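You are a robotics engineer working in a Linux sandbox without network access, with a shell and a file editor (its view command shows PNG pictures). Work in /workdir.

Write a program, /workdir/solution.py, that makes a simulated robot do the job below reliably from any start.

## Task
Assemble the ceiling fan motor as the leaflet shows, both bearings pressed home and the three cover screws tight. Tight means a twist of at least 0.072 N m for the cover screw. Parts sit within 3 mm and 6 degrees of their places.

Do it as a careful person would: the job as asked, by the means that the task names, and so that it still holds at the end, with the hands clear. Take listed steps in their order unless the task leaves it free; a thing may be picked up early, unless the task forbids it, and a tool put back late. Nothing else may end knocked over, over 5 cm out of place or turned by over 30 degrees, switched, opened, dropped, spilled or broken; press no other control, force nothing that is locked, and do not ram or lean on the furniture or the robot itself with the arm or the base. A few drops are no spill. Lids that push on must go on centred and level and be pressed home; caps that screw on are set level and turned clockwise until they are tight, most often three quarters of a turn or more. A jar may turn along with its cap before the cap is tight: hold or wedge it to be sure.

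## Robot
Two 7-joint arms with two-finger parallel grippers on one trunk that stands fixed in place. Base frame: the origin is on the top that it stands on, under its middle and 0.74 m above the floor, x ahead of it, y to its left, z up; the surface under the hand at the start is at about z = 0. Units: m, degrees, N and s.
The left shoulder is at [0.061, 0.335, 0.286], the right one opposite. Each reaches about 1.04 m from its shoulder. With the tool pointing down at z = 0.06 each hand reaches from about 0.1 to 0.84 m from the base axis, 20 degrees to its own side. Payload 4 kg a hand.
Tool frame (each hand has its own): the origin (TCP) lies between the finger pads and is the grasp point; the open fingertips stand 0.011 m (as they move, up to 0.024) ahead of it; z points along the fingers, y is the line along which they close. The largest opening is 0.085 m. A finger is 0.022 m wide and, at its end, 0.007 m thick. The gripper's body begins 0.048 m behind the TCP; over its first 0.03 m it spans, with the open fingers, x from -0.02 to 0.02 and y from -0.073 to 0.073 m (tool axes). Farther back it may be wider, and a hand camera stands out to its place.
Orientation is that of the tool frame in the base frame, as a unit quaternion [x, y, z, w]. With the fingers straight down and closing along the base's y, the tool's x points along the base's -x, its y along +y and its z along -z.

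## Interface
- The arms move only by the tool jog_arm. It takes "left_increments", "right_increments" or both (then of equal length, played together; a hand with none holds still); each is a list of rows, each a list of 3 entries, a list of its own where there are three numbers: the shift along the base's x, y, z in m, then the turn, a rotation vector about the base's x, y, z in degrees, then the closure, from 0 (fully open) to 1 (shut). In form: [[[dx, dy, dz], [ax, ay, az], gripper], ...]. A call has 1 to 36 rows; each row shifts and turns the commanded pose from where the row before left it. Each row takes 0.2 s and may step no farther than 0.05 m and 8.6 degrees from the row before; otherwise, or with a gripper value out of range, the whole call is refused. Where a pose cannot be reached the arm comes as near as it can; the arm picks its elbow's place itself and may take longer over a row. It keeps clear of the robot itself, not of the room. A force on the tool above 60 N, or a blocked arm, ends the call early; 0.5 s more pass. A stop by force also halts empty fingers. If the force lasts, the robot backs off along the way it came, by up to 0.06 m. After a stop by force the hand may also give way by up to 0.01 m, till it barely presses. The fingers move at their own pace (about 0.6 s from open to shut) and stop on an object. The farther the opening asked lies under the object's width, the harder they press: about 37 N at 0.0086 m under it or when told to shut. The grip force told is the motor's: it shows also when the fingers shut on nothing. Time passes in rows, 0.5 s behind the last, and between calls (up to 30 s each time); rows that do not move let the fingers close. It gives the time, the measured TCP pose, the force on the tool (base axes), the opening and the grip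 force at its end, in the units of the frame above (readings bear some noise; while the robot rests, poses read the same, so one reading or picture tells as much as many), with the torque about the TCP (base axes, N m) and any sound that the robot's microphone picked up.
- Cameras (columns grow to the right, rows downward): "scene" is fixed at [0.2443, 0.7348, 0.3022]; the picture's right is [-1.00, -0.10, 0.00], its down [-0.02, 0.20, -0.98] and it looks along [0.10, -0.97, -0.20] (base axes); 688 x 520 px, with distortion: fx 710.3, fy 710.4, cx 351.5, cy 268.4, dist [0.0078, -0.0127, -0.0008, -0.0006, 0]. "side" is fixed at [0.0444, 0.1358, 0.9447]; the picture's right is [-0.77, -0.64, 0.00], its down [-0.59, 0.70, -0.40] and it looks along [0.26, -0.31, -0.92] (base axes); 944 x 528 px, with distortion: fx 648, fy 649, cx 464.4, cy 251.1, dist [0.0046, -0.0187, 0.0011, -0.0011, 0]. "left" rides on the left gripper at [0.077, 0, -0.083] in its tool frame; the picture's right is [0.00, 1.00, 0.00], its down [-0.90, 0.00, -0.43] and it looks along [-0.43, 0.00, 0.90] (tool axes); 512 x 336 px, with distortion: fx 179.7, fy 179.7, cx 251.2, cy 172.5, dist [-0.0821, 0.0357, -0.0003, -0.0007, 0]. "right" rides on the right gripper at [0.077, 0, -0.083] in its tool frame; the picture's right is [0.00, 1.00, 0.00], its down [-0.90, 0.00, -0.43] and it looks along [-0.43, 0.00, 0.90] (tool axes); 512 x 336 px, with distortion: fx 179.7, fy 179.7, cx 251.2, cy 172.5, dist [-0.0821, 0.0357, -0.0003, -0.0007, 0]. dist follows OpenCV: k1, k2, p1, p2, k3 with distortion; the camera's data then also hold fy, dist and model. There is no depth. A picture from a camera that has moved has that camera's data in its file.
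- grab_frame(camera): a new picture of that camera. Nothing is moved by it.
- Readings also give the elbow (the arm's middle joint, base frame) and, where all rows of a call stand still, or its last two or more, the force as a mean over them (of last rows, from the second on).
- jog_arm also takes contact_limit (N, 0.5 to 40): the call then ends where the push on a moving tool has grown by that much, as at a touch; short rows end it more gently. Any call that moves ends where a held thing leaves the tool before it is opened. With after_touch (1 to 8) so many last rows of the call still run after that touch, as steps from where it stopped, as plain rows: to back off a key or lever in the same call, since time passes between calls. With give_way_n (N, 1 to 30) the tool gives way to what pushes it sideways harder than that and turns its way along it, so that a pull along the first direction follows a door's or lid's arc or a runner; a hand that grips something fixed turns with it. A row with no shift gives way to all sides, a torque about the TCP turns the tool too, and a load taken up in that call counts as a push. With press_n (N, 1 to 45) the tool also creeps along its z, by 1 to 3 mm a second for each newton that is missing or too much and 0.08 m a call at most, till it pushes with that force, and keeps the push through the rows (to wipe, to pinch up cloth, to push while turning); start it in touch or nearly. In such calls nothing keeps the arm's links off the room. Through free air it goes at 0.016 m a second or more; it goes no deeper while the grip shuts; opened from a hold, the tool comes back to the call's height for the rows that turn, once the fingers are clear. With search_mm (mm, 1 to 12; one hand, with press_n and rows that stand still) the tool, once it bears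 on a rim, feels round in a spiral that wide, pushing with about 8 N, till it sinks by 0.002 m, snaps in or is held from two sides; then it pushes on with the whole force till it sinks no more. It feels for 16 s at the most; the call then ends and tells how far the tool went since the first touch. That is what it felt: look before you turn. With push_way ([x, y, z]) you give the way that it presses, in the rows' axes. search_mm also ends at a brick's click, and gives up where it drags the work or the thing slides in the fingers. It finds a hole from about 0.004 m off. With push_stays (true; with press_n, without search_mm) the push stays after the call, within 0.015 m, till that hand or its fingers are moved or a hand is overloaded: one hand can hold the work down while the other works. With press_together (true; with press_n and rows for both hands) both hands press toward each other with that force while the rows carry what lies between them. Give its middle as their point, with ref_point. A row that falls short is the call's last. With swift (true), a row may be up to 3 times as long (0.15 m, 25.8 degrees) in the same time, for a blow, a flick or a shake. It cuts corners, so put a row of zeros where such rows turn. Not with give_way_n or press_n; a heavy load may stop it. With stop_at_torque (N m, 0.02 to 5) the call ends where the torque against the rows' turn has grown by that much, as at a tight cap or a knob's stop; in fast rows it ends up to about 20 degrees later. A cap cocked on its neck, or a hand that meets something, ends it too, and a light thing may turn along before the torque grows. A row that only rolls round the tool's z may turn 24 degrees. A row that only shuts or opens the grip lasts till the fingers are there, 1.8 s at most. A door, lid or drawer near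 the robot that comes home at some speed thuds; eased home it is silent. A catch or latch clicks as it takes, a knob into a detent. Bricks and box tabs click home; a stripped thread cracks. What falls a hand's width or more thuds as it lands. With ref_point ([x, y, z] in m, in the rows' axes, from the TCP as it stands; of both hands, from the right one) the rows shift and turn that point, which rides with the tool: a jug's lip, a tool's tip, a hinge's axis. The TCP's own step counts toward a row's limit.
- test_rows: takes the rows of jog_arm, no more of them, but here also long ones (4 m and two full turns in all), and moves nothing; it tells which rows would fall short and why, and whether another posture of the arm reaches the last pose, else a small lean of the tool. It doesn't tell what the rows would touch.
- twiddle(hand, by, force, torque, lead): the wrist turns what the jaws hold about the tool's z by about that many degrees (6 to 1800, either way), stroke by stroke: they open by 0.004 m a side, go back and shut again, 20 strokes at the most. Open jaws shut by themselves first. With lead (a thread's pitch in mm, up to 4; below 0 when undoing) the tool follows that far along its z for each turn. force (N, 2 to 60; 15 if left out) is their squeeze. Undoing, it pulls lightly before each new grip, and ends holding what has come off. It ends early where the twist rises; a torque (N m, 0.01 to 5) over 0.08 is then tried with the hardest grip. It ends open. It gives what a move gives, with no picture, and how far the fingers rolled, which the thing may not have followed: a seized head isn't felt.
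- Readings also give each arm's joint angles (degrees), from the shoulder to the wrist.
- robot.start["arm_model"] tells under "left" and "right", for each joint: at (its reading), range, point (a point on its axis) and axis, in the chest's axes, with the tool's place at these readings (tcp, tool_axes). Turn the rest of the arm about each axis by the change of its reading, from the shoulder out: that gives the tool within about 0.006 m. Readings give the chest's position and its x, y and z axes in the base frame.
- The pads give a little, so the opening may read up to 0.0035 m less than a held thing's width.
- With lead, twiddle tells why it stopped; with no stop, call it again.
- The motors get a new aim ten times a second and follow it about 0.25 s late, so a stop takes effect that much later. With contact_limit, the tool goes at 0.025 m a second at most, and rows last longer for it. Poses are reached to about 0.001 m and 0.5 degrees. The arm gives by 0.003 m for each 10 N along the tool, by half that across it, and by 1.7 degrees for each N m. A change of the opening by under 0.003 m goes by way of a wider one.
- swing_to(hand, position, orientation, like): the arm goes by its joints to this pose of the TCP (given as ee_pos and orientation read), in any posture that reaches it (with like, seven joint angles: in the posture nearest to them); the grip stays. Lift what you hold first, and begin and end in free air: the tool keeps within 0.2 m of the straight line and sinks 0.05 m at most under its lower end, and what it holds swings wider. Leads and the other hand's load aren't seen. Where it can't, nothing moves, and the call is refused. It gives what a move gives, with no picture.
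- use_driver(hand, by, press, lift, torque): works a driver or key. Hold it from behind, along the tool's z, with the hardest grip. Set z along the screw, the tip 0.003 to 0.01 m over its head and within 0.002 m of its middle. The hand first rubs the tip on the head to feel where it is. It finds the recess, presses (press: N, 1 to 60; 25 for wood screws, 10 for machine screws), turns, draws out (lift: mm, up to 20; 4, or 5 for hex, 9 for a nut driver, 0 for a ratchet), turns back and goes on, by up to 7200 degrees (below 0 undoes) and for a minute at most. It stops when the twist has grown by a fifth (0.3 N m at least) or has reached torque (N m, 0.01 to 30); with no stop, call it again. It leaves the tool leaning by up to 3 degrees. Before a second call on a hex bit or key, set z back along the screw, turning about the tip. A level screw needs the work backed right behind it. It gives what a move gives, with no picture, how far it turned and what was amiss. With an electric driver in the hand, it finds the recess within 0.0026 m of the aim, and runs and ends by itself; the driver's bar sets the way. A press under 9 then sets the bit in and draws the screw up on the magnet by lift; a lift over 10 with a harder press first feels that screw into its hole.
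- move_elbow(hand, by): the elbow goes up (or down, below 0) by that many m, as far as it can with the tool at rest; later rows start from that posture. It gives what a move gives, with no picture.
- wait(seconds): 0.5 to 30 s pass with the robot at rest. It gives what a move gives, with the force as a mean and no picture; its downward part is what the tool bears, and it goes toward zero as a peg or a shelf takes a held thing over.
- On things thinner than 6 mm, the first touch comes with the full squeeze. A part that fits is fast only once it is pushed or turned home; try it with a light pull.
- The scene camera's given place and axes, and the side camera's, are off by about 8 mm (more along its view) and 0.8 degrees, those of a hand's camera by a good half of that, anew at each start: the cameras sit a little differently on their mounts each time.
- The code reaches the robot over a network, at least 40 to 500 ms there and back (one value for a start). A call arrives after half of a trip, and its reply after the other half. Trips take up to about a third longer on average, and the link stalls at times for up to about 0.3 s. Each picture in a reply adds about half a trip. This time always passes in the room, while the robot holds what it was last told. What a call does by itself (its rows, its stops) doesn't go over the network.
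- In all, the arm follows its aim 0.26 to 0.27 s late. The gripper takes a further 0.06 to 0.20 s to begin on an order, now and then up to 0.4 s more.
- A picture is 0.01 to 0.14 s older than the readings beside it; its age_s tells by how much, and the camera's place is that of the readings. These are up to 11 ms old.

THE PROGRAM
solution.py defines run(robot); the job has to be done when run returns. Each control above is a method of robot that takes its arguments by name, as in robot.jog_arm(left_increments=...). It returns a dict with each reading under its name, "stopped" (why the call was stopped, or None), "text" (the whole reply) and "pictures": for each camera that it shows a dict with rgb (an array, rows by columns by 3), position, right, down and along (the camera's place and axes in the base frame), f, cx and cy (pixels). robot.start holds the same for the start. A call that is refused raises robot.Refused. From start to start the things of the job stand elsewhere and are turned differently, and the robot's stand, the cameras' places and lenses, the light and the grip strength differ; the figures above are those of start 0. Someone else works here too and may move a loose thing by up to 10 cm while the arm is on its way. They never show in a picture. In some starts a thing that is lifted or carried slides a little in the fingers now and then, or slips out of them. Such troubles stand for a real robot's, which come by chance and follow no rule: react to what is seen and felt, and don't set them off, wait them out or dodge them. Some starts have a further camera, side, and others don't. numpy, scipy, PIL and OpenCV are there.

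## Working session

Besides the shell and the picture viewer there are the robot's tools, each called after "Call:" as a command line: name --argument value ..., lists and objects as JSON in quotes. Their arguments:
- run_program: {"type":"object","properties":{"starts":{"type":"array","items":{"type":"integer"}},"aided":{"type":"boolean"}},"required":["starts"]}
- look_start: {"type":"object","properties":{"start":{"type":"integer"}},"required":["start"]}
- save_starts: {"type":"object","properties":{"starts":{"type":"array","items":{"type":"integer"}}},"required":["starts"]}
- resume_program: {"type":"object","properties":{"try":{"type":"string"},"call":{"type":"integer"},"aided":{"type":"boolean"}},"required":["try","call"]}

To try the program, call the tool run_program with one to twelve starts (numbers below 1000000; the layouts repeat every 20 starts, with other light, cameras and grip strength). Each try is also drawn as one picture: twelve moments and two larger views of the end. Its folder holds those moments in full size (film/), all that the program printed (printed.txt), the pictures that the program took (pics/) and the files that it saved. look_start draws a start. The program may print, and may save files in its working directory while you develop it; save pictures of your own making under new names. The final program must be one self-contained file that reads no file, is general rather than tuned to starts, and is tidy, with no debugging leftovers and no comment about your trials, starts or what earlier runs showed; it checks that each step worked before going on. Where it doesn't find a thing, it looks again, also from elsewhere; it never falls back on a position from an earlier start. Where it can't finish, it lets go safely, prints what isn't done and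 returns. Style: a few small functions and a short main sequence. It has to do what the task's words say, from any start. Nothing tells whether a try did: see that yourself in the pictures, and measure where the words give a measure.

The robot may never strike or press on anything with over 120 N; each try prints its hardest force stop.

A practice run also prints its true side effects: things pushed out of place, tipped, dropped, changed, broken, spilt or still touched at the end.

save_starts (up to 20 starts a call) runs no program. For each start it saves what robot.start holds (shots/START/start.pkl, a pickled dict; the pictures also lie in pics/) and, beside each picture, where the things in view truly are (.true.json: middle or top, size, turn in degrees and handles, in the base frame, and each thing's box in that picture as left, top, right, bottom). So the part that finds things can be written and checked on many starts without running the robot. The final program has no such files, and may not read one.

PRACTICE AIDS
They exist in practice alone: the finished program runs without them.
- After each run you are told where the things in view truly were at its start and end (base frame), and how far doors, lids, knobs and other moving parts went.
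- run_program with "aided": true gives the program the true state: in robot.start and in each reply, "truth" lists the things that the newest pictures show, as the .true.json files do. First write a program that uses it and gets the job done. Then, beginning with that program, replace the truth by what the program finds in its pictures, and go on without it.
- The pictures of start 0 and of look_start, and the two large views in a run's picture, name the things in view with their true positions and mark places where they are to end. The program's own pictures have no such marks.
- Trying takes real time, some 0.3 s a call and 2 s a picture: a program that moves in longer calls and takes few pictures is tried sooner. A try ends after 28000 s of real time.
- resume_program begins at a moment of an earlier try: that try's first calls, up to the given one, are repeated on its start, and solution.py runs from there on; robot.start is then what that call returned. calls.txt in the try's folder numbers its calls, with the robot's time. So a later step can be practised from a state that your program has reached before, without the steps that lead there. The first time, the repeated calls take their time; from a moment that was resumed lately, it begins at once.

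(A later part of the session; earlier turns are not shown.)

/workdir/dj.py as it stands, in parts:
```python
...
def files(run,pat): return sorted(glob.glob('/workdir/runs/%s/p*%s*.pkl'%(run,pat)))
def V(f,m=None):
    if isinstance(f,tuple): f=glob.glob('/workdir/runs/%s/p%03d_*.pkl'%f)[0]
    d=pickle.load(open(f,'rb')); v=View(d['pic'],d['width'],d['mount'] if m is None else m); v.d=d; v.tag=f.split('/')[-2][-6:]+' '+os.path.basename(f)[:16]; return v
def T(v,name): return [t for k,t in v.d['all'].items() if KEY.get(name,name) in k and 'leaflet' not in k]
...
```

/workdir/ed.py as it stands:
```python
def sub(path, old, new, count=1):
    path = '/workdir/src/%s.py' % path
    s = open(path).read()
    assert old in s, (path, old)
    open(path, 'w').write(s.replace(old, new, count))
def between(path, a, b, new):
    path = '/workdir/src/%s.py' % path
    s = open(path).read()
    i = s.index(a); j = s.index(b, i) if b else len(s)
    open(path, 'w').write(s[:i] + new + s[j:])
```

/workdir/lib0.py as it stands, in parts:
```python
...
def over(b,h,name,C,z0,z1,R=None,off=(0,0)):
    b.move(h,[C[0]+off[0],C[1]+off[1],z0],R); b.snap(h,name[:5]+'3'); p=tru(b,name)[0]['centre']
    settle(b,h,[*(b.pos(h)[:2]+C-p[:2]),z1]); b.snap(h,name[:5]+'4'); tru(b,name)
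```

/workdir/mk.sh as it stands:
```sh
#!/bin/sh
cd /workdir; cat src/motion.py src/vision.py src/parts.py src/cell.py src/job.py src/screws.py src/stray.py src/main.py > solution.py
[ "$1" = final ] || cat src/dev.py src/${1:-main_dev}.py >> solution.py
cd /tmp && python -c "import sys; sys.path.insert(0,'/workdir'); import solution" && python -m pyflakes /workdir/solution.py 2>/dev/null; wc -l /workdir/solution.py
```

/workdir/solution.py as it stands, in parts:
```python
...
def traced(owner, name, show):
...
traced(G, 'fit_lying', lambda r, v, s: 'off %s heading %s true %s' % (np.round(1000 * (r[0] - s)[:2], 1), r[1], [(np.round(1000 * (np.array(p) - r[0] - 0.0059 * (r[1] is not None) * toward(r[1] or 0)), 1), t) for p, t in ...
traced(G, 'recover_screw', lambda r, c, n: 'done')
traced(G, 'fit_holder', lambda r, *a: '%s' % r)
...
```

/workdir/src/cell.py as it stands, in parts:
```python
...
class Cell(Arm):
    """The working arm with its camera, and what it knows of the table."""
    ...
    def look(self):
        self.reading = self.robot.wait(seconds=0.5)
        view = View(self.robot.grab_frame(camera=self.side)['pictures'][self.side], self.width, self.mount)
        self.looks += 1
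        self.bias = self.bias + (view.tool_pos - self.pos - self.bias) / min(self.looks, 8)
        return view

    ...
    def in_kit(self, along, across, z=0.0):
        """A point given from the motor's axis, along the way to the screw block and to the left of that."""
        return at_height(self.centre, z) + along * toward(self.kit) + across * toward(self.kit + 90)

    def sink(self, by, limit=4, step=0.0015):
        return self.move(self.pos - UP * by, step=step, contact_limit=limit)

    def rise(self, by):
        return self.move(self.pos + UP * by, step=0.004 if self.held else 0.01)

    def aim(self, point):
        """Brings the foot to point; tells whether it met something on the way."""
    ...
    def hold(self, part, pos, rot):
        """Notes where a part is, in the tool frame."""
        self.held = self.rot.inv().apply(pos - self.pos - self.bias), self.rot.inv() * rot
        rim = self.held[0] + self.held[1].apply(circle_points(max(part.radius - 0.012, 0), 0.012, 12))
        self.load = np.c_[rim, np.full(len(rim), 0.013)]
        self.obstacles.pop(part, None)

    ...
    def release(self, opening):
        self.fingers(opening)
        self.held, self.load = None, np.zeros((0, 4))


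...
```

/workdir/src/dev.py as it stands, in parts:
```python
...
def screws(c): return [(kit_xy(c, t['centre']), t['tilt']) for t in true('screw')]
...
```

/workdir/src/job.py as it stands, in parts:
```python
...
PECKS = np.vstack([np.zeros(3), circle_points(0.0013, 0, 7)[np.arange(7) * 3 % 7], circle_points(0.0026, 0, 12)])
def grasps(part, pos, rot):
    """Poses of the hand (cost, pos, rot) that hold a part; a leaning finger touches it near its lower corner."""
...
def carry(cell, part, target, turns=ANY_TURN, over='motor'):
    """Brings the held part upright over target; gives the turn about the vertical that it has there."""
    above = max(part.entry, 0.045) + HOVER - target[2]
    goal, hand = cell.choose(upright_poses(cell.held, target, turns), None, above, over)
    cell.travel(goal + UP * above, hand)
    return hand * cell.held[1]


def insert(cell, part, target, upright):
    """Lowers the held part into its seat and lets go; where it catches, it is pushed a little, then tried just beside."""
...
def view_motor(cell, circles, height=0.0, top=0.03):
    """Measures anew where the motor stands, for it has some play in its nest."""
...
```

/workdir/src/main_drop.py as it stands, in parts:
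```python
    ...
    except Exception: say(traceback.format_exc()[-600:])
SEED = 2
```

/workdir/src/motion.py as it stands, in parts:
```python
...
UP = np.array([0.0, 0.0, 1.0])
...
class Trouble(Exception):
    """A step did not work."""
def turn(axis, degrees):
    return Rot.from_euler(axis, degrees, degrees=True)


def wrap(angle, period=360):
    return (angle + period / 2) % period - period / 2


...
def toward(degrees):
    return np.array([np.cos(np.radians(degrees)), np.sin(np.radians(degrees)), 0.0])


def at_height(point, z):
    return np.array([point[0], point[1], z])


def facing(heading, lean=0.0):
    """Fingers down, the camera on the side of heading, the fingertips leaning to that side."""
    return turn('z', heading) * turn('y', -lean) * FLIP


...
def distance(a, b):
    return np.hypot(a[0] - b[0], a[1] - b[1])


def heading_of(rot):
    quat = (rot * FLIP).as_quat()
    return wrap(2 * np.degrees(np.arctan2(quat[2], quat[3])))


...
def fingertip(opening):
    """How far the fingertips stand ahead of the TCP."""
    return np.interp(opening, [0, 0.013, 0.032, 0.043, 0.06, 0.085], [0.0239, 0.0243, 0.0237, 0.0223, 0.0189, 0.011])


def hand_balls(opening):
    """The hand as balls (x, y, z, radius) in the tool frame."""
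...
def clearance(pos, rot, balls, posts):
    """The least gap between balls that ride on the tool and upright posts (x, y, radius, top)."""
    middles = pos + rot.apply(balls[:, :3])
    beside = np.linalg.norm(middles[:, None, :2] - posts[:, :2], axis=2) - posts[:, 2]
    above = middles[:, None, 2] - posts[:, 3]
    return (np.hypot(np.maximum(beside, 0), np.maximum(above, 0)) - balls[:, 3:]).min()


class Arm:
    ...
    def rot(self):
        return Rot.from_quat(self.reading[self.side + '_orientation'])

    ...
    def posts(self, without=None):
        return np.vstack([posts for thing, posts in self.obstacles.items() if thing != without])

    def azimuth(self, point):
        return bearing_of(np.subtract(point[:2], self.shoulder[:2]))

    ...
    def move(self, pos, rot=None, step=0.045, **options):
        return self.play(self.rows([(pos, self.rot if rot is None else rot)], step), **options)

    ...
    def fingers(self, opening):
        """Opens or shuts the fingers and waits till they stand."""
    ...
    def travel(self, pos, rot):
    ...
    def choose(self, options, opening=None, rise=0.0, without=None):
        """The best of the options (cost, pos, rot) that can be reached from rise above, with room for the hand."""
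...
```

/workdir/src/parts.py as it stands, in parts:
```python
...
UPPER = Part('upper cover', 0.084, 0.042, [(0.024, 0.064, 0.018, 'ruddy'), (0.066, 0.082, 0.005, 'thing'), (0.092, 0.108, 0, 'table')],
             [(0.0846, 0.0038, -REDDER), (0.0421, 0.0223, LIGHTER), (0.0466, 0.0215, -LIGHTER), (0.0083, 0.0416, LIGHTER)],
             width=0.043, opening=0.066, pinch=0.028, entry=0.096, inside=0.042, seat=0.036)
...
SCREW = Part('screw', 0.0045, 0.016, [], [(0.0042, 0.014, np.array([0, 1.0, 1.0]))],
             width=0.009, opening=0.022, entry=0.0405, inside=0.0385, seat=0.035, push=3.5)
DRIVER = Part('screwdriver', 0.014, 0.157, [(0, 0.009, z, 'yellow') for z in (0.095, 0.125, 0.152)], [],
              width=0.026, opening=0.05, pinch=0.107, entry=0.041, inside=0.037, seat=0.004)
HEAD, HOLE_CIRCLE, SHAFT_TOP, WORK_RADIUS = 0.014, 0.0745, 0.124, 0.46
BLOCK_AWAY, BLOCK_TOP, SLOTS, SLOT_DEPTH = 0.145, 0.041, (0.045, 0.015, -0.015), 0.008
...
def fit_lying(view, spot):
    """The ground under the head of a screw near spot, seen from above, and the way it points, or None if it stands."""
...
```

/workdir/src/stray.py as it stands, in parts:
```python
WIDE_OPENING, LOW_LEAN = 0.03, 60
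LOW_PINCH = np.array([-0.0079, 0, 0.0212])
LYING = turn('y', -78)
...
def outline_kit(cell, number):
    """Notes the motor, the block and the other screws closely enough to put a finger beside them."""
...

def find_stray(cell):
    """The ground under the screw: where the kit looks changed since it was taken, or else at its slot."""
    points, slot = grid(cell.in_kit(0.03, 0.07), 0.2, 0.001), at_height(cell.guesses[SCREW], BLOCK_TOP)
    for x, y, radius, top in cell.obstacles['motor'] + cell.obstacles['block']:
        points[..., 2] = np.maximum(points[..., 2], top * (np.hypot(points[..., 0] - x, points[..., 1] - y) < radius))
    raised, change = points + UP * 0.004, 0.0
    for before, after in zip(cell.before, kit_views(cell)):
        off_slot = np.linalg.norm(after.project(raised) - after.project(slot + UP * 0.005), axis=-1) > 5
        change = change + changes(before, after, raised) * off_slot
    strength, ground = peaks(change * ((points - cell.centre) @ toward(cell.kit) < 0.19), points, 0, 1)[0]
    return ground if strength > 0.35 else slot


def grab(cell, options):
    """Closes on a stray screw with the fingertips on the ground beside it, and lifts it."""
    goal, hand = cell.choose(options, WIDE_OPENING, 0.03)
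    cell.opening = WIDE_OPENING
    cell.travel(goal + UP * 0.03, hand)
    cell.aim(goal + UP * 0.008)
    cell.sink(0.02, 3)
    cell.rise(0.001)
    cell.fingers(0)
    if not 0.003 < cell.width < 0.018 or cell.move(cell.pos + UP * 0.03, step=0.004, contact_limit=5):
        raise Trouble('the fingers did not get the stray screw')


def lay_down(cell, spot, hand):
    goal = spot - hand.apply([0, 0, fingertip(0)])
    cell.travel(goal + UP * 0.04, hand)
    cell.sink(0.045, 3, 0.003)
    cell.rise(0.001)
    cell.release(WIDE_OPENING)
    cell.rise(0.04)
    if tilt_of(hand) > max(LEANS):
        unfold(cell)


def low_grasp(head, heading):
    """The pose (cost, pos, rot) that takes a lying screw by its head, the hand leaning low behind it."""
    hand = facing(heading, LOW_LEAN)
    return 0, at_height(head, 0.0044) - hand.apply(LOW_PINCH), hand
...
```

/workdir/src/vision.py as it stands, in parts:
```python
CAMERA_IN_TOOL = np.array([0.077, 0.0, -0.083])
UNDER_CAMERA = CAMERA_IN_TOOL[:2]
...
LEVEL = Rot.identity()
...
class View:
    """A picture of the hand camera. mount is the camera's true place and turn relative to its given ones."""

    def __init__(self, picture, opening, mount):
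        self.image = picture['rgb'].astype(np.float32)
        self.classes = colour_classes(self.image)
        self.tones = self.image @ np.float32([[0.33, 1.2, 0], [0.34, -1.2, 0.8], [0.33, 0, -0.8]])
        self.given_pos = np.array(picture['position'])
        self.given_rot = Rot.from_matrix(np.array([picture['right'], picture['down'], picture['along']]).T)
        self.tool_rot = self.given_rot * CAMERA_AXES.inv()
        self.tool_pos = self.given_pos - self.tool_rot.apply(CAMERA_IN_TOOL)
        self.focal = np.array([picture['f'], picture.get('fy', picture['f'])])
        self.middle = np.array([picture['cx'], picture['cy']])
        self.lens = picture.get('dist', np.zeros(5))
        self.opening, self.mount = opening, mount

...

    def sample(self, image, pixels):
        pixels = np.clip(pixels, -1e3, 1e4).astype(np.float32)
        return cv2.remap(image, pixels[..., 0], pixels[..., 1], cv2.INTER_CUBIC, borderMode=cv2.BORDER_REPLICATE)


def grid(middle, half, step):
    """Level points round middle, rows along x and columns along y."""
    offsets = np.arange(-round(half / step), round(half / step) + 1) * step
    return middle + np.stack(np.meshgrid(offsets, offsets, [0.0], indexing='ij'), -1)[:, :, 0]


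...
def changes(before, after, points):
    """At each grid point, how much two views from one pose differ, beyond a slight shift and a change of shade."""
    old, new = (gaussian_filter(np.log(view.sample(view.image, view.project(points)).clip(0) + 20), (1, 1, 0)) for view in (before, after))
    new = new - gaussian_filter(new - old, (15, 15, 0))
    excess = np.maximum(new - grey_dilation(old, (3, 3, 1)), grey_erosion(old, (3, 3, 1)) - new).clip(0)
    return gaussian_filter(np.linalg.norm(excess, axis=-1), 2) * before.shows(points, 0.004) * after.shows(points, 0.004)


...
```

```bash
cd /workdir && cat > /tmp/e.py <<'EOF'
import sys; sys.path.insert(0,'/workdir')
from ed import *
sub('vision', '''    """A picture of the hand camera. mount is the camera's true place and turn relative to its given ones."""

    def __init__(self, picture, opening, mount):''', '''    """A picture of the hand camera. mount is the camera's true place and turn relative to its given ones.

    The given place may lie a little ahead on the line of sight; the TCP's read height tells by how much.
    """

    def __init__(self, picture, height, opening, mount):''')
sub('vision', '''        self.tool_pos = self.given_pos - self.tool_rot.apply(CAMERA_IN_TOOL)
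''', '''        behind, sight = self.given_pos - self.tool_rot.apply(CAMERA_IN_TOOL), self.given_rot.apply(UP)
        self.tool_pos = behind + sight * (height - behind[2]) / sight[2]
''')
sub('vision', '''    def sample(self''', '''    def passes(self, points, middle, radius):
        """Which points are seen past a ball."""
        sight = points - self.eye
        return np.linalg.norm(np.cross(middle - self.eye, sight), axis=-1) > radius * np.linalg.norm(sight, axis=-1)

    def sample(self''')
sub('cell', "[self.side], self.width, self.mount)", "[self.side], self.pos[2], self.width, self.mount)")
between('stray', 'def find_stray', None, '''def find_stray(cell):
    """The ground under the screw: where the kit looks changed since it was taken, or else at its slot."""
    points, slot = grid(cell.in_kit(0.03, 0.07), 0.2, 0.001), at_height(cell.guesses[SCREW], BLOCK_TOP)
    for x, y, radius, top in cell.obstacles['motor'] + cell.obstacles['block']:
        points[..., 2] = np.maximum(points[..., 2], top * (np.hypot(points[..., 0] - x, points[..., 1] - y) < radius))
    ignored = [(slot + UP * z, 0.007) for z in (0.005, 0.013)] + [(at_height(cell.guesses[DRIVER], z), 0.02) for z in (0.09, 0.12, 0.15)]
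    raised, change = points + UP * 0.004, 0.0
    for before, after in zip(cell.before, kit_views(cell)):
        change = change + changes(before, after, raised) * np.all([after.passes(raised, *ball) for ball in ignored], 0)
    strength, ground = peaks(change * ((points - cell.centre) @ toward(cell.kit) < 0.19), points, 0, 1)[0]
    return ground if strength > 0.35 else slot


def grab(cell, options):
    """Closes on a stray screw with the fingertips on the ground beside it, and lifts it."""
    goal, hand = cell.choose(options, WIDE_OPENING, 0.03)
    if clearance(goal + UP * 0.008, hand, hand_balls(WIDE_OPENING), cell.posts()) < -0.004:
        raise Trouble('there is no room for the hand at the stray screw')
    cell.opening = WIDE_OPENING
    cell.travel(goal + UP * 0.03, hand)
    cell.aim(goal + UP * 0.008)
    cell.sink(0.02, 3)
    cell.rise(0.001)
    cell.fingers(0)
    if not 0.003 < cell.width < 0.018 or cell.move(cell.pos + UP * 0.03, step=0.004, contact_limit=5):
        raise Trouble('the fingers did not get the stray screw')


def lay_down(cell, spot, hand):
    goal = spot - hand.apply([0, 0, fingertip(0)])
    cell.travel(goal + UP * 0.04, hand)
    cell.sink(0.045, 3, 0.003)
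    cell.rise(0.001)
    cell.release(WIDE_OPENING)
    cell.rise(0.04)


def low_grasp(head, heading):
    """The pose (pos, rot) that takes a lying screw by its head, the hand leaning low behind it."""
    hand = facing(heading, LOW_LEAN)
    return at_height(head, 0.0044) - hand.apply(LOW_PINCH), hand


def free_spot(cell):
    """A spot on the cleared side of the motor, far enough from the shoulder for the hand to lean low."""
    spots = [cell.in_kit(along, across) for along in (0.03, 0.1, 0.17) for across in (0.2, 0.25, 0.3)]
    pos, hand = cell.choose([(100 * abs(distance(spot, cell.shoulder) - 0.58), *low_grasp(spot, cell.azimuth(spot))) for spot in spots])
    return at_height(pos + hand.apply(LOW_PINCH), 0)


def square_up(cell, spot):
    """The camera over spot, the hand in the arm's own plane: from here the wrist bends into a low lean without turning over."""
    hand = facing(cell.azimuth(spot))
    cell.travel(spot - hand.apply([*UNDER_CAMERA, 0.05]), hand)


def lay_out(cell, ground):
    """Lays a stray screw on a free spot, pointing away from the shoulder; gives its head and its heading."""
    spot, heading = free_spot(cell), None
    way = cell.azimuth(spot)
    for _ in range(6):
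        if heading is None:
            grab(cell, [(0.3 * cost + 500 * np.linalg.norm(offset), pos, hand) for offset in 3 * PECKS[:8]
                        for cost, pos, hand in grasps(SCREW, ground + offset + UP * 0.003, LEVEL)])
            square_up(cell, spot)
            lay_down(cell, spot, facing(way, LOW_LEAN))
        else:
            grab(cell, [(flip / 20, ground + UP * fingertip(0), facing(heading + flip)) for flip in (0, 180)])
            lay_down(cell, spot, facing(way + np.clip(wrap(heading_of(cell.rot) - heading), -120, 120)))
        square_up(cell, spot)
        ground, heading = fit_lying(cell.look(), spot)
        if heading is not None and abs(wrap(heading - way)) < 15:
            return ground, heading
    raise Trouble('the stray screw does not lie well')


def recover_screw(cell, number):
    """Brings a screw that was lost back into its slot in the block."""
    outline_kit(cell, number)
    head, heading = lay_out(cell, find_stray(cell))
    grab(cell, [(0, *low_grasp(head, heading))])
    lying = turn('z', heading) * LYING
    cell.hold(SCREW, cell.foot + cell.rot.apply(LOW_PINCH) - lying.apply(UP) * HEAD, lying)
    square_up(cell, head)
    insert(cell, SCREW, cell.guesses[SCREW], carry(cell, SCREW, cell.guesses[SCREW], [cell.kit + 90], 'block'))
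    cell.move(cell.pos - 0.1 * cell.rot.apply(UP), step=0.02)
    view_motor(cell, UPPER.circles, UPPER.seat, 0.075)
''')
EOF
python /tmp/e.py; sed -i "s/v=View(d\['pic'\],d\['width'\]/v=View(d['pic'],d['pos'][2],d['width']/" dj.py
cat > t33.py <<'EOF'
from dj import *
exec(open('/workdir/src/cell.py').read()); exec(open('/workdir/src/job.py').read()); exec(open('/workdir/src/screws.py').read()); exec(open('/workdir/src/stray.py').read())
def cases(run):
  for d in sorted(glob.glob('/workdir/runs/%s_*'%run)):
    r=os.path.basename(d); fs=files(r,'kit_views'); before=None; n=-1
    for i in range(0,len(fs)-2,3):
        if 'find_stray' in fs[i]:
            if all('find_stray' in f for f in fs[i:i+3]): yield r,n,[V(f) for f in before],[V(f) for f in fs[i:i+3]]
        else:
            n+='drop_one' in fs[i]; before=fs[i:i+3]
def kxy(c,p): return (int(1000*(p-c.centre)@toward(c.kit)),int(1000*(p-c.centre)@toward(c.kit+90)),int(1000*p[2]))
_peaks=peaks
def peaks(s,p,a,n):
    global PK; PK=_peaks(s,p,0.015,2); return PK[:n]
def one(case):
    global kit_views
    r,n,B,A=case
    c=Cell.__new__(Cell); c.centre=B[0].d['centre']; c.kit=B[0].d['kit']; c.obstacles={}; c.holes=0; outline_kit(c,n); c.before=B
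    tb=[np.array(t['centre']) for t in T(B[2],'screw')]; ta=[(np.array(t['centre']),t['tilt']) for v in A for t in T(v,'screw')]
    slot=min(tb,key=lambda p:distance(p,c.in_kit(BLOCK_AWAY,SLOTS[n]))); c.guesses={SCREW:slot,DRIVER:np.array(T(B[2],'screwdriver')[0]['centre'])}
    new=[(p,t) for p,t in ta if all(np.linalg.norm(p-q)>0.003 for q in tb)] or [(slot,0)]
    kit_views=lambda c:A
    g=find_stray(c); e=1000*distance(g,new[-1][0])
    return ' '.join(map(str,[r[1:],n,kxy(c,new[-1][0]),new[-1][1],'err %d'%e,'!!!' if e>9 else '',*['%.2f %s|'%(s,kxy(c,q)) for s,q in PK]]))
if __name__=='__main__':
  for run in sys.argv[1:]:
    for case in cases(run): print(one(case))
EOF
python t33.py 026 027 | awk '!seen[$1 $2 $3 $4 $5]++'
```

```text
26_start0 0 (144, 47, 48) 0 err 3  0.54 (141, 49, 41)| 0.42 (165, 80, 0)|
26_start0 1 (61, -42, 50) 0 err 4  0.82 (60, -47, 42)| 0.20 (-164, 97, 0)|
26_start0 2 (112, 64, 3) 78 err 2  1.38 (112, 66, 0)| 0.28 (106, 52, 0)|
26_start12 0 (-143, 31, 4) 78 err 6  1.87 (-136, 29, 0)| 0.27 (-149, 37, 0)|
26_start12 0 (-74, 0, 43) 0 err 2  1.23 (-74, 1, 42)| 0.67 (-87, 9, 22)|
26_start18 0 (56, 155, 8) 180 err 3  0.77 (57, 158, 0)| 0.40 (144, 34, 41)|
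26_start18 1 (41, -60, 50) 0 err 2  2.00 (40, -58, 42)| 0.50 (27, -84, 22)|
26_start18 2 (143, -20, 43) 71 err 7  0.91 (141, -27, 41)| 0.40 (168, -62, 0)|
26_start2 0 (146, 33, 43) 77 err 4  1.05 (145, 29, 41)| 0.54 (170, 2, 0)|
26_start2 0 (71, 220, 4) 78 err 8  0.82 (68, 213, 0)| 0.35 (167, 22, 0)|
26_start2 0 (146, 42, 41) 0 err 0  0.26 (142, -13, 41)| 0.22 (168, -50, 0)|
26_start23 0 (-108, 9, 4) 78 err 4  0.40 (-111, 12, 0)| 0.28 (168, 16, 0)|
26_start26 0 (73, 85, 3) 78 err 3  1.31 (75, 88, 0)| 0.46 (70, 64, 22)|
26_start26 0 (-75, 3, 43) 0 err 2  0.81 (-73, 5, 42)| 0.50 (-110, -9, 0)|
26_start26 1 (99, -13, 4) 78 err 4  0.81 (103, -15, 0)| 0.41 (95, 0, 22)|
26_start26 1 (32, -65, 43) 0 err 2  1.60 (31, -63, 42)| 0.33 (142, -19, 41)|
26_start26 1 (52, -66, 78) 16 err 118 !!! 1.63 (-14, 32, 58)| 1.62 (61, -36, 42)|
26_start29 0 (-70, 10, 45) 78 err 7  1.38 (-72, 17, 42)| 1.02 (-108, 4, 0)|
26_start29 1 (154, 25, 44) 78 err 2  1.55 (152, 25, 41)| 0.75 (168, 44, 0)|
26_start31 0 (55, 47, 50) 0 err 1  2.29 (55, 46, 42)| 0.43 (143, 37, 41)|
26_start31 1 (144, 24, 48) 0 err 2  0.57 (142, 26, 41)| 0.38 (184, -14, 0)|
26_start31 2 (144, -6, 48) 0 err 2  0.66 (142, -4, 41)| 0.39 (141, -20, 41)|
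26_start35 0 (152, 42, 44) 78 err 5  1.00 (158, 43, 41)| 0.84 (169, 61, 0)|
26_start5 0 (-127, 3, 3) 78 err 7  1.10 (-119, 2, 0)| 0.38 (-80, 17, 42)|
26_start5 1 (73, -31, 50) 0 err 3  0.83 (72, -34, 42)| 0.45 (76, -37, 22)|
26_start5 2 (143, -8, 48) 0 err 7  0.48 (149, -3, 41)| 0.38 (183, -54, 0)|
26_start7 0 (-74, 0, 43) 0 err 1  0.75 (-75, 1, 42)| 0.50 (-108, -11, 0)|
26_start7 0 (145, 41, 41) 0 err 0  0.28 (-71, 4, 42)| 0.24 (15, 16, 58)|
26_start8 0 (-161, 1, 4) 78 err 5  0.99 (-156, 0, 0)| 0.36 (143, 35, 41)|
26_start8 0 (-74, -1, 43) 0 err 1  0.79 (-75, 0, 42)| 0.51 (-87, 6, 22)|
26_start8 0 (-73, -8, 43) 0 err 4  1.15 (-70, -12, 42)| 1.00 (42, -59, 42)|
27_start0 0 (-121, 82, 4) 78 err 0  1.85 (-120, 83, 0)| 0.20 (138, 41, 41)|
27_start0 0 (146, 41, 41) 0 err 0  0.17 (181, -25, 0)| 0.16 (178, -61, 0)|
27_start0 0 (144, 43, 48) 0 err 2  0.21 (146, 54, 41)| 0.21 (160, 77, 0)|
27_start1 0 (145, 45, 48) 0 err 4  0.26 (147, 11, 41)| 0.26 (162, 79, 0)|
27_start12 0 (70, 135, 4) 78 err 3  1.69 (74, 135, 0)| 0.42 (156, 60, 41)|
27_start12 1 (96, -9, 8) 0 err 3  0.88 (95, -13, 22)| 0.64 (99, -8, 0)|
27_start14 0 (139, 45, 43) 72 err 6  1.23 (133, 43, 41)| 0.63 (150, 65, 0)|
27_start14 0 (143, 46, 48) 0 err 3  0.33 (158, 81, 0)| 0.27 (146, 57, 41)|
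27_start2 0 (-73, 1, 43) 0 err 2  0.91 (-76, 2, 42)| 0.53 (-92, -4, 22)|
27_start2 0 (147, 44, 43) 29 err 4  0.47 (150, 48, 41)| 0.33 (182, 19, 0)|
27_start2 0 (145, 42, 41) 0 err 0  0.21 (-27, -85, 22)| 0.18 (145, -15, 41)|
27_start26 0 (147, 34, 43) 73 err 7  1.06 (147, 26, 41)| 0.57 (165, 48, 0)|
27_start26 0 (145, 39, 41) 0 err 0  0.20 (-19, 89, 22)| 0.14 (55, -77, 22)|
27_start26 1 (145, 7, 43) 29 err 6  0.63 (150, 2, 41)| 0.31 (140, -20, 41)|
27_start26 1 (143, 3, 43) 70 err 5  1.19 (143, -1, 41)| 0.61 (170, -33, 0)|
27_start26 1 (50, 116, 4) 78 err 2  1.77 (52, 117, 0)| 0.92 (141, -23, 41)|
27_start3 0 (143, 46, 41) 0 err 0  0.18 (40, -80, 22)| 0.16 (163, -11, 0)|
27_start3 0 (149, 43, 43) 72 err 2  0.83 (151, 42, 41)| 0.67 (163, 62, 0)|
27_start3 0 (24, 280, 4) 78 err 7  0.50 (21, 274, 0)| 0.30 (139, 40, 41)|
27_start31 0 (145, 47, 48) 0 err 17 !!! 0.48 (156, 60, 41)| 0.38 (143, 36, 41)|
27_start35 0 (145, 49, 48) 0 err 4  0.31 (178, -21, 0)| 0.27 (142, 54, 41)|
27_start35 1 (35, -65, 43) 9 err 1  1.81 (35, -63, 42)| 0.38 (25, -84, 22)|
27_start35 1 (150, 15, 43) 71 err 5  0.97 (156, 16, 41)| 0.60 (168, 30, 0)|
27_start35 1 (141, 14, 48) 0 err 5  0.41 (138, 11, 41)| 0.36 (37, -61, 42)|
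27_start5 0 (144, 50, 48) 0 err 40 !!! 0.39 (166, 84, 0)| 0.34 (184, 18, 0)|
27_start5 0 (-69, 180, 3) 78 err 2  1.48 (-67, 178, 0)| 0.25 (142, 37, 41)|
27_start5 1 (113, -26, 9) 152 err 3  0.92 (114, -29, 0)| 0.24 (146, -18, 41)|
27_start5 2 (144, -8, 48) 0 err 6  0.38 (149, -3, 41)| 0.35 (167, 11, 0)|
27_start7 0 (101, 35, 4) 78 err 5  1.73 (100, 29, 0)| 0.62 (95, 29, 22)|
27_start7 0 (9, 186, 4) 78 err 1  1.54 (8, 187, 0)| 0.31 (156, 60, 41)|
27_start7 0 (144, 41, 41) 0 err 0  0.22 (36, 67, 42)| 0.17 (-169, 112, 0)|
27_start8 0 (-117, -2, 4) 78 err 4  1.10 (-120, -5, 0)| 0.31 (143, 34, 41)|
27_start8 0 (143, 41, 48) 0 err 6  0.48 (140, 35, 41)| 0.35 (144, -16, 41)|
```

```bash
cd /workdir && python - <<'EOF'
from ed import *
sub('stray', "[(slot + UP * z, 0.007) for z in (0.005, 0.013)]", "[(slot + UP * 0.005, 0.007), (slot + UP * 0.013, 0.011)]")
EOF
python t33.py 026 027 | awk '!seen[$1 $2 $3 $4 $5]++' | awk '{e=0; for(i=1;i<=NF;i++) if($i=="err") e=$(i+1); if (e>6 || $5 ~ /^4[18]\)/) print}'
```

```text
26_start0 0 (144, 47, 48) 0 err 6  0.24 (142, 51, 41)| 0.23 (0, 102, 0)|
26_start18 2 (143, -20, 43) 71 err 9 !!! 0.56 (140, -28, 41)| 0.31 (166, -65, 0)|
26_start2 0 (71, 220, 4) 78 err 8  0.82 (68, 213, 0)| 0.35 (167, 22, 0)|
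26_start2 0 (146, 42, 41) 0 err 0  0.26 (142, -13, 41)| 0.22 (168, -50, 0)|
26_start26 1 (52, -66, 78) 16 err 118 !!! 1.63 (-14, 32, 58)| 1.62 (61, -36, 42)|
26_start29 0 (-70, 10, 45) 78 err 7  1.38 (-72, 17, 42)| 1.02 (-108, 4, 0)|
26_start31 1 (144, 24, 48) 0 err 2  0.40 (142, 25, 41)| 0.28 (171, -4, 0)|
26_start31 2 (144, -6, 48) 0 err 2  0.44 (142, -4, 41)| 0.32 (168, -39, 0)|
26_start35 0 (152, 42, 44) 78 err 25 !!! 0.84 (169, 61, 0)| 0.79 (156, 39, 41)|
26_start5 0 (-127, 3, 3) 78 err 7  1.10 (-119, 2, 0)| 0.38 (-80, 17, 42)|
26_start5 2 (143, -8, 48) 0 err 6  0.31 (145, -6, 41)| 0.20 (171, -42, 0)|
26_start7 0 (145, 41, 41) 0 err 0  0.28 (-71, 4, 42)| 0.24 (15, 16, 58)|
27_start0 0 (146, 41, 41) 0 err 0  0.17 (181, -25, 0)| 0.16 (178, -61, 0)|
27_start0 0 (144, 43, 48) 0 err 2  0.15 (156, 60, 41)| 0.14 (179, -25, 0)|
27_start1 0 (145, 45, 48) 0 err 4  0.26 (147, 11, 41)| 0.23 (174, -20, 0)|
27_start14 0 (143, 46, 48) 0 err 3  0.26 (155, 61, 41)| 0.20 (169, -14, 0)|
27_start2 0 (145, 42, 41) 0 err 0  0.21 (-27, -85, 22)| 0.18 (145, -15, 41)|
27_start26 0 (147, 34, 43) 73 err 8  0.78 (149, 26, 41)| 0.57 (165, 48, 0)|
27_start26 0 (145, 39, 41) 0 err 0  0.20 (-19, 89, 22)| 0.14 (55, -77, 22)|
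27_start26 1 (145, 7, 43) 29 err 7  0.39 (148, 0, 41)| 0.31 (140, -20, 41)|
27_start26 1 (143, 3, 43) 70 err 7  0.53 (143, -3, 41)| 0.40 (177, -65, 0)|
27_start3 0 (143, 46, 41) 0 err 0  0.18 (40, -80, 22)| 0.16 (163, -11, 0)|
27_start3 0 (24, 280, 4) 78 err 7  0.50 (21, 274, 0)| 0.21 (139, 40, 41)|
27_start31 0 (145, 47, 48) 0 err 17 !!! 0.48 (156, 60, 41)| 0.31 (143, 36, 41)|
27_start35 0 (145, 49, 48) 0 err 4  0.31 (178, -21, 0)| 0.24 (149, 11, 41)|
27_start35 1 (141, 14, 48) 0 err 129 !!! 0.36 (37, -61, 42)| 0.25 (-21, -9, 58)|
27_start5 0 (144, 50, 48) 0 err 5  0.21 (144, 37, 41)| 0.19 (171, 27, 0)|
27_start5 2 (144, -8, 48) 0 err 6  0.26 (145, -6, 41)| 0.25 (171, -41, 0)|
27_start7 0 (144, 41, 41) 0 err 0  0.22 (36, 67, 42)| 0.17 (-169, 112, 0)|
27_start8 0 (143, 41, 48) 0 err 2  0.35 (144, -16, 41)| 0.31 (139, 34, 41)|
```

```bash
cd /workdir && cat > /tmp/e.py <<'EOF'
import sys; sys.path.insert(0,'/workdir')
from ed import *
sub('stray', "@ toward(cell.kit) < 0.19)", "@ toward(cell.kit) < 0.163)")
between('stray', "def lay_out", "def recover_screw", '''def grab_anyhow(cell, ground):
    """Takes a screw that may stand or lie any way."""
    grab(cell, [(0.3 * cost + 500 * np.linalg.norm(offset), pos, hand) for offset in 3 * PECKS[:8]
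                for cost, pos, hand in grasps(SCREW, ground + offset + UP * 0.003, LEVEL)])


def lay_out(cell):
    """Lays the screw in the hand on a free spot, pointing away from the shoulder; gives its head and its heading."""
    spot, heading = free_spot(cell), None
    way = cell.azimuth(spot)
    for _ in range(6):
        if heading is None:
            square_up(cell, spot)
            lay_down(cell, spot, facing(way, LOW_LEAN))
        else:
            lay_down(cell, spot, facing(way + np.clip(wrap(heading_of(cell.rot) - heading), -120, 120)))
        square_up(cell, spot)
        head, heading = fit_lying(cell.look(), spot)
        if heading is None:
            grab_anyhow(cell, head)
        elif abs(wrap(heading - way)) > 15:
            grab(cell, [(flip / 20, head + UP * fingertip(0), facing(heading + flip)) for flip in (0, 180)])
        else:
            return head, heading
    raise Trouble('the stray screw does not lie well')


''')
sub('stray', '''    head, heading = lay_out(cell, find_stray(cell))
''', '''    try:
        grab_anyhow(cell, find_stray(cell))
    except Trouble:
        cell.release(WIDE_OPENING)
        cell.rise(0.03)
        grab_anyhow(cell, at_height(cell.guesses[SCREW], BLOCK_TOP))
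    head, heading = lay_out(cell)
''')
sub('main_drop', "SEED = 2", "SEED = 3")
sub('dev', "traced(G, 'recover_screw'", "traced(G, 'square_up', lambda r, c, s: '%s' % np.round(c.reading['right_joint angles']))\ntraced(G, 'recover_screw'")
EOF
python /tmp/e.py; ./mk.sh main_drop && python lint.py solution.py | grep -v "unused local"
```

```text
1584 /workdir/solution.py
unused globals ['functools', 'partial', 'restore', 'show', 'tighten']
```

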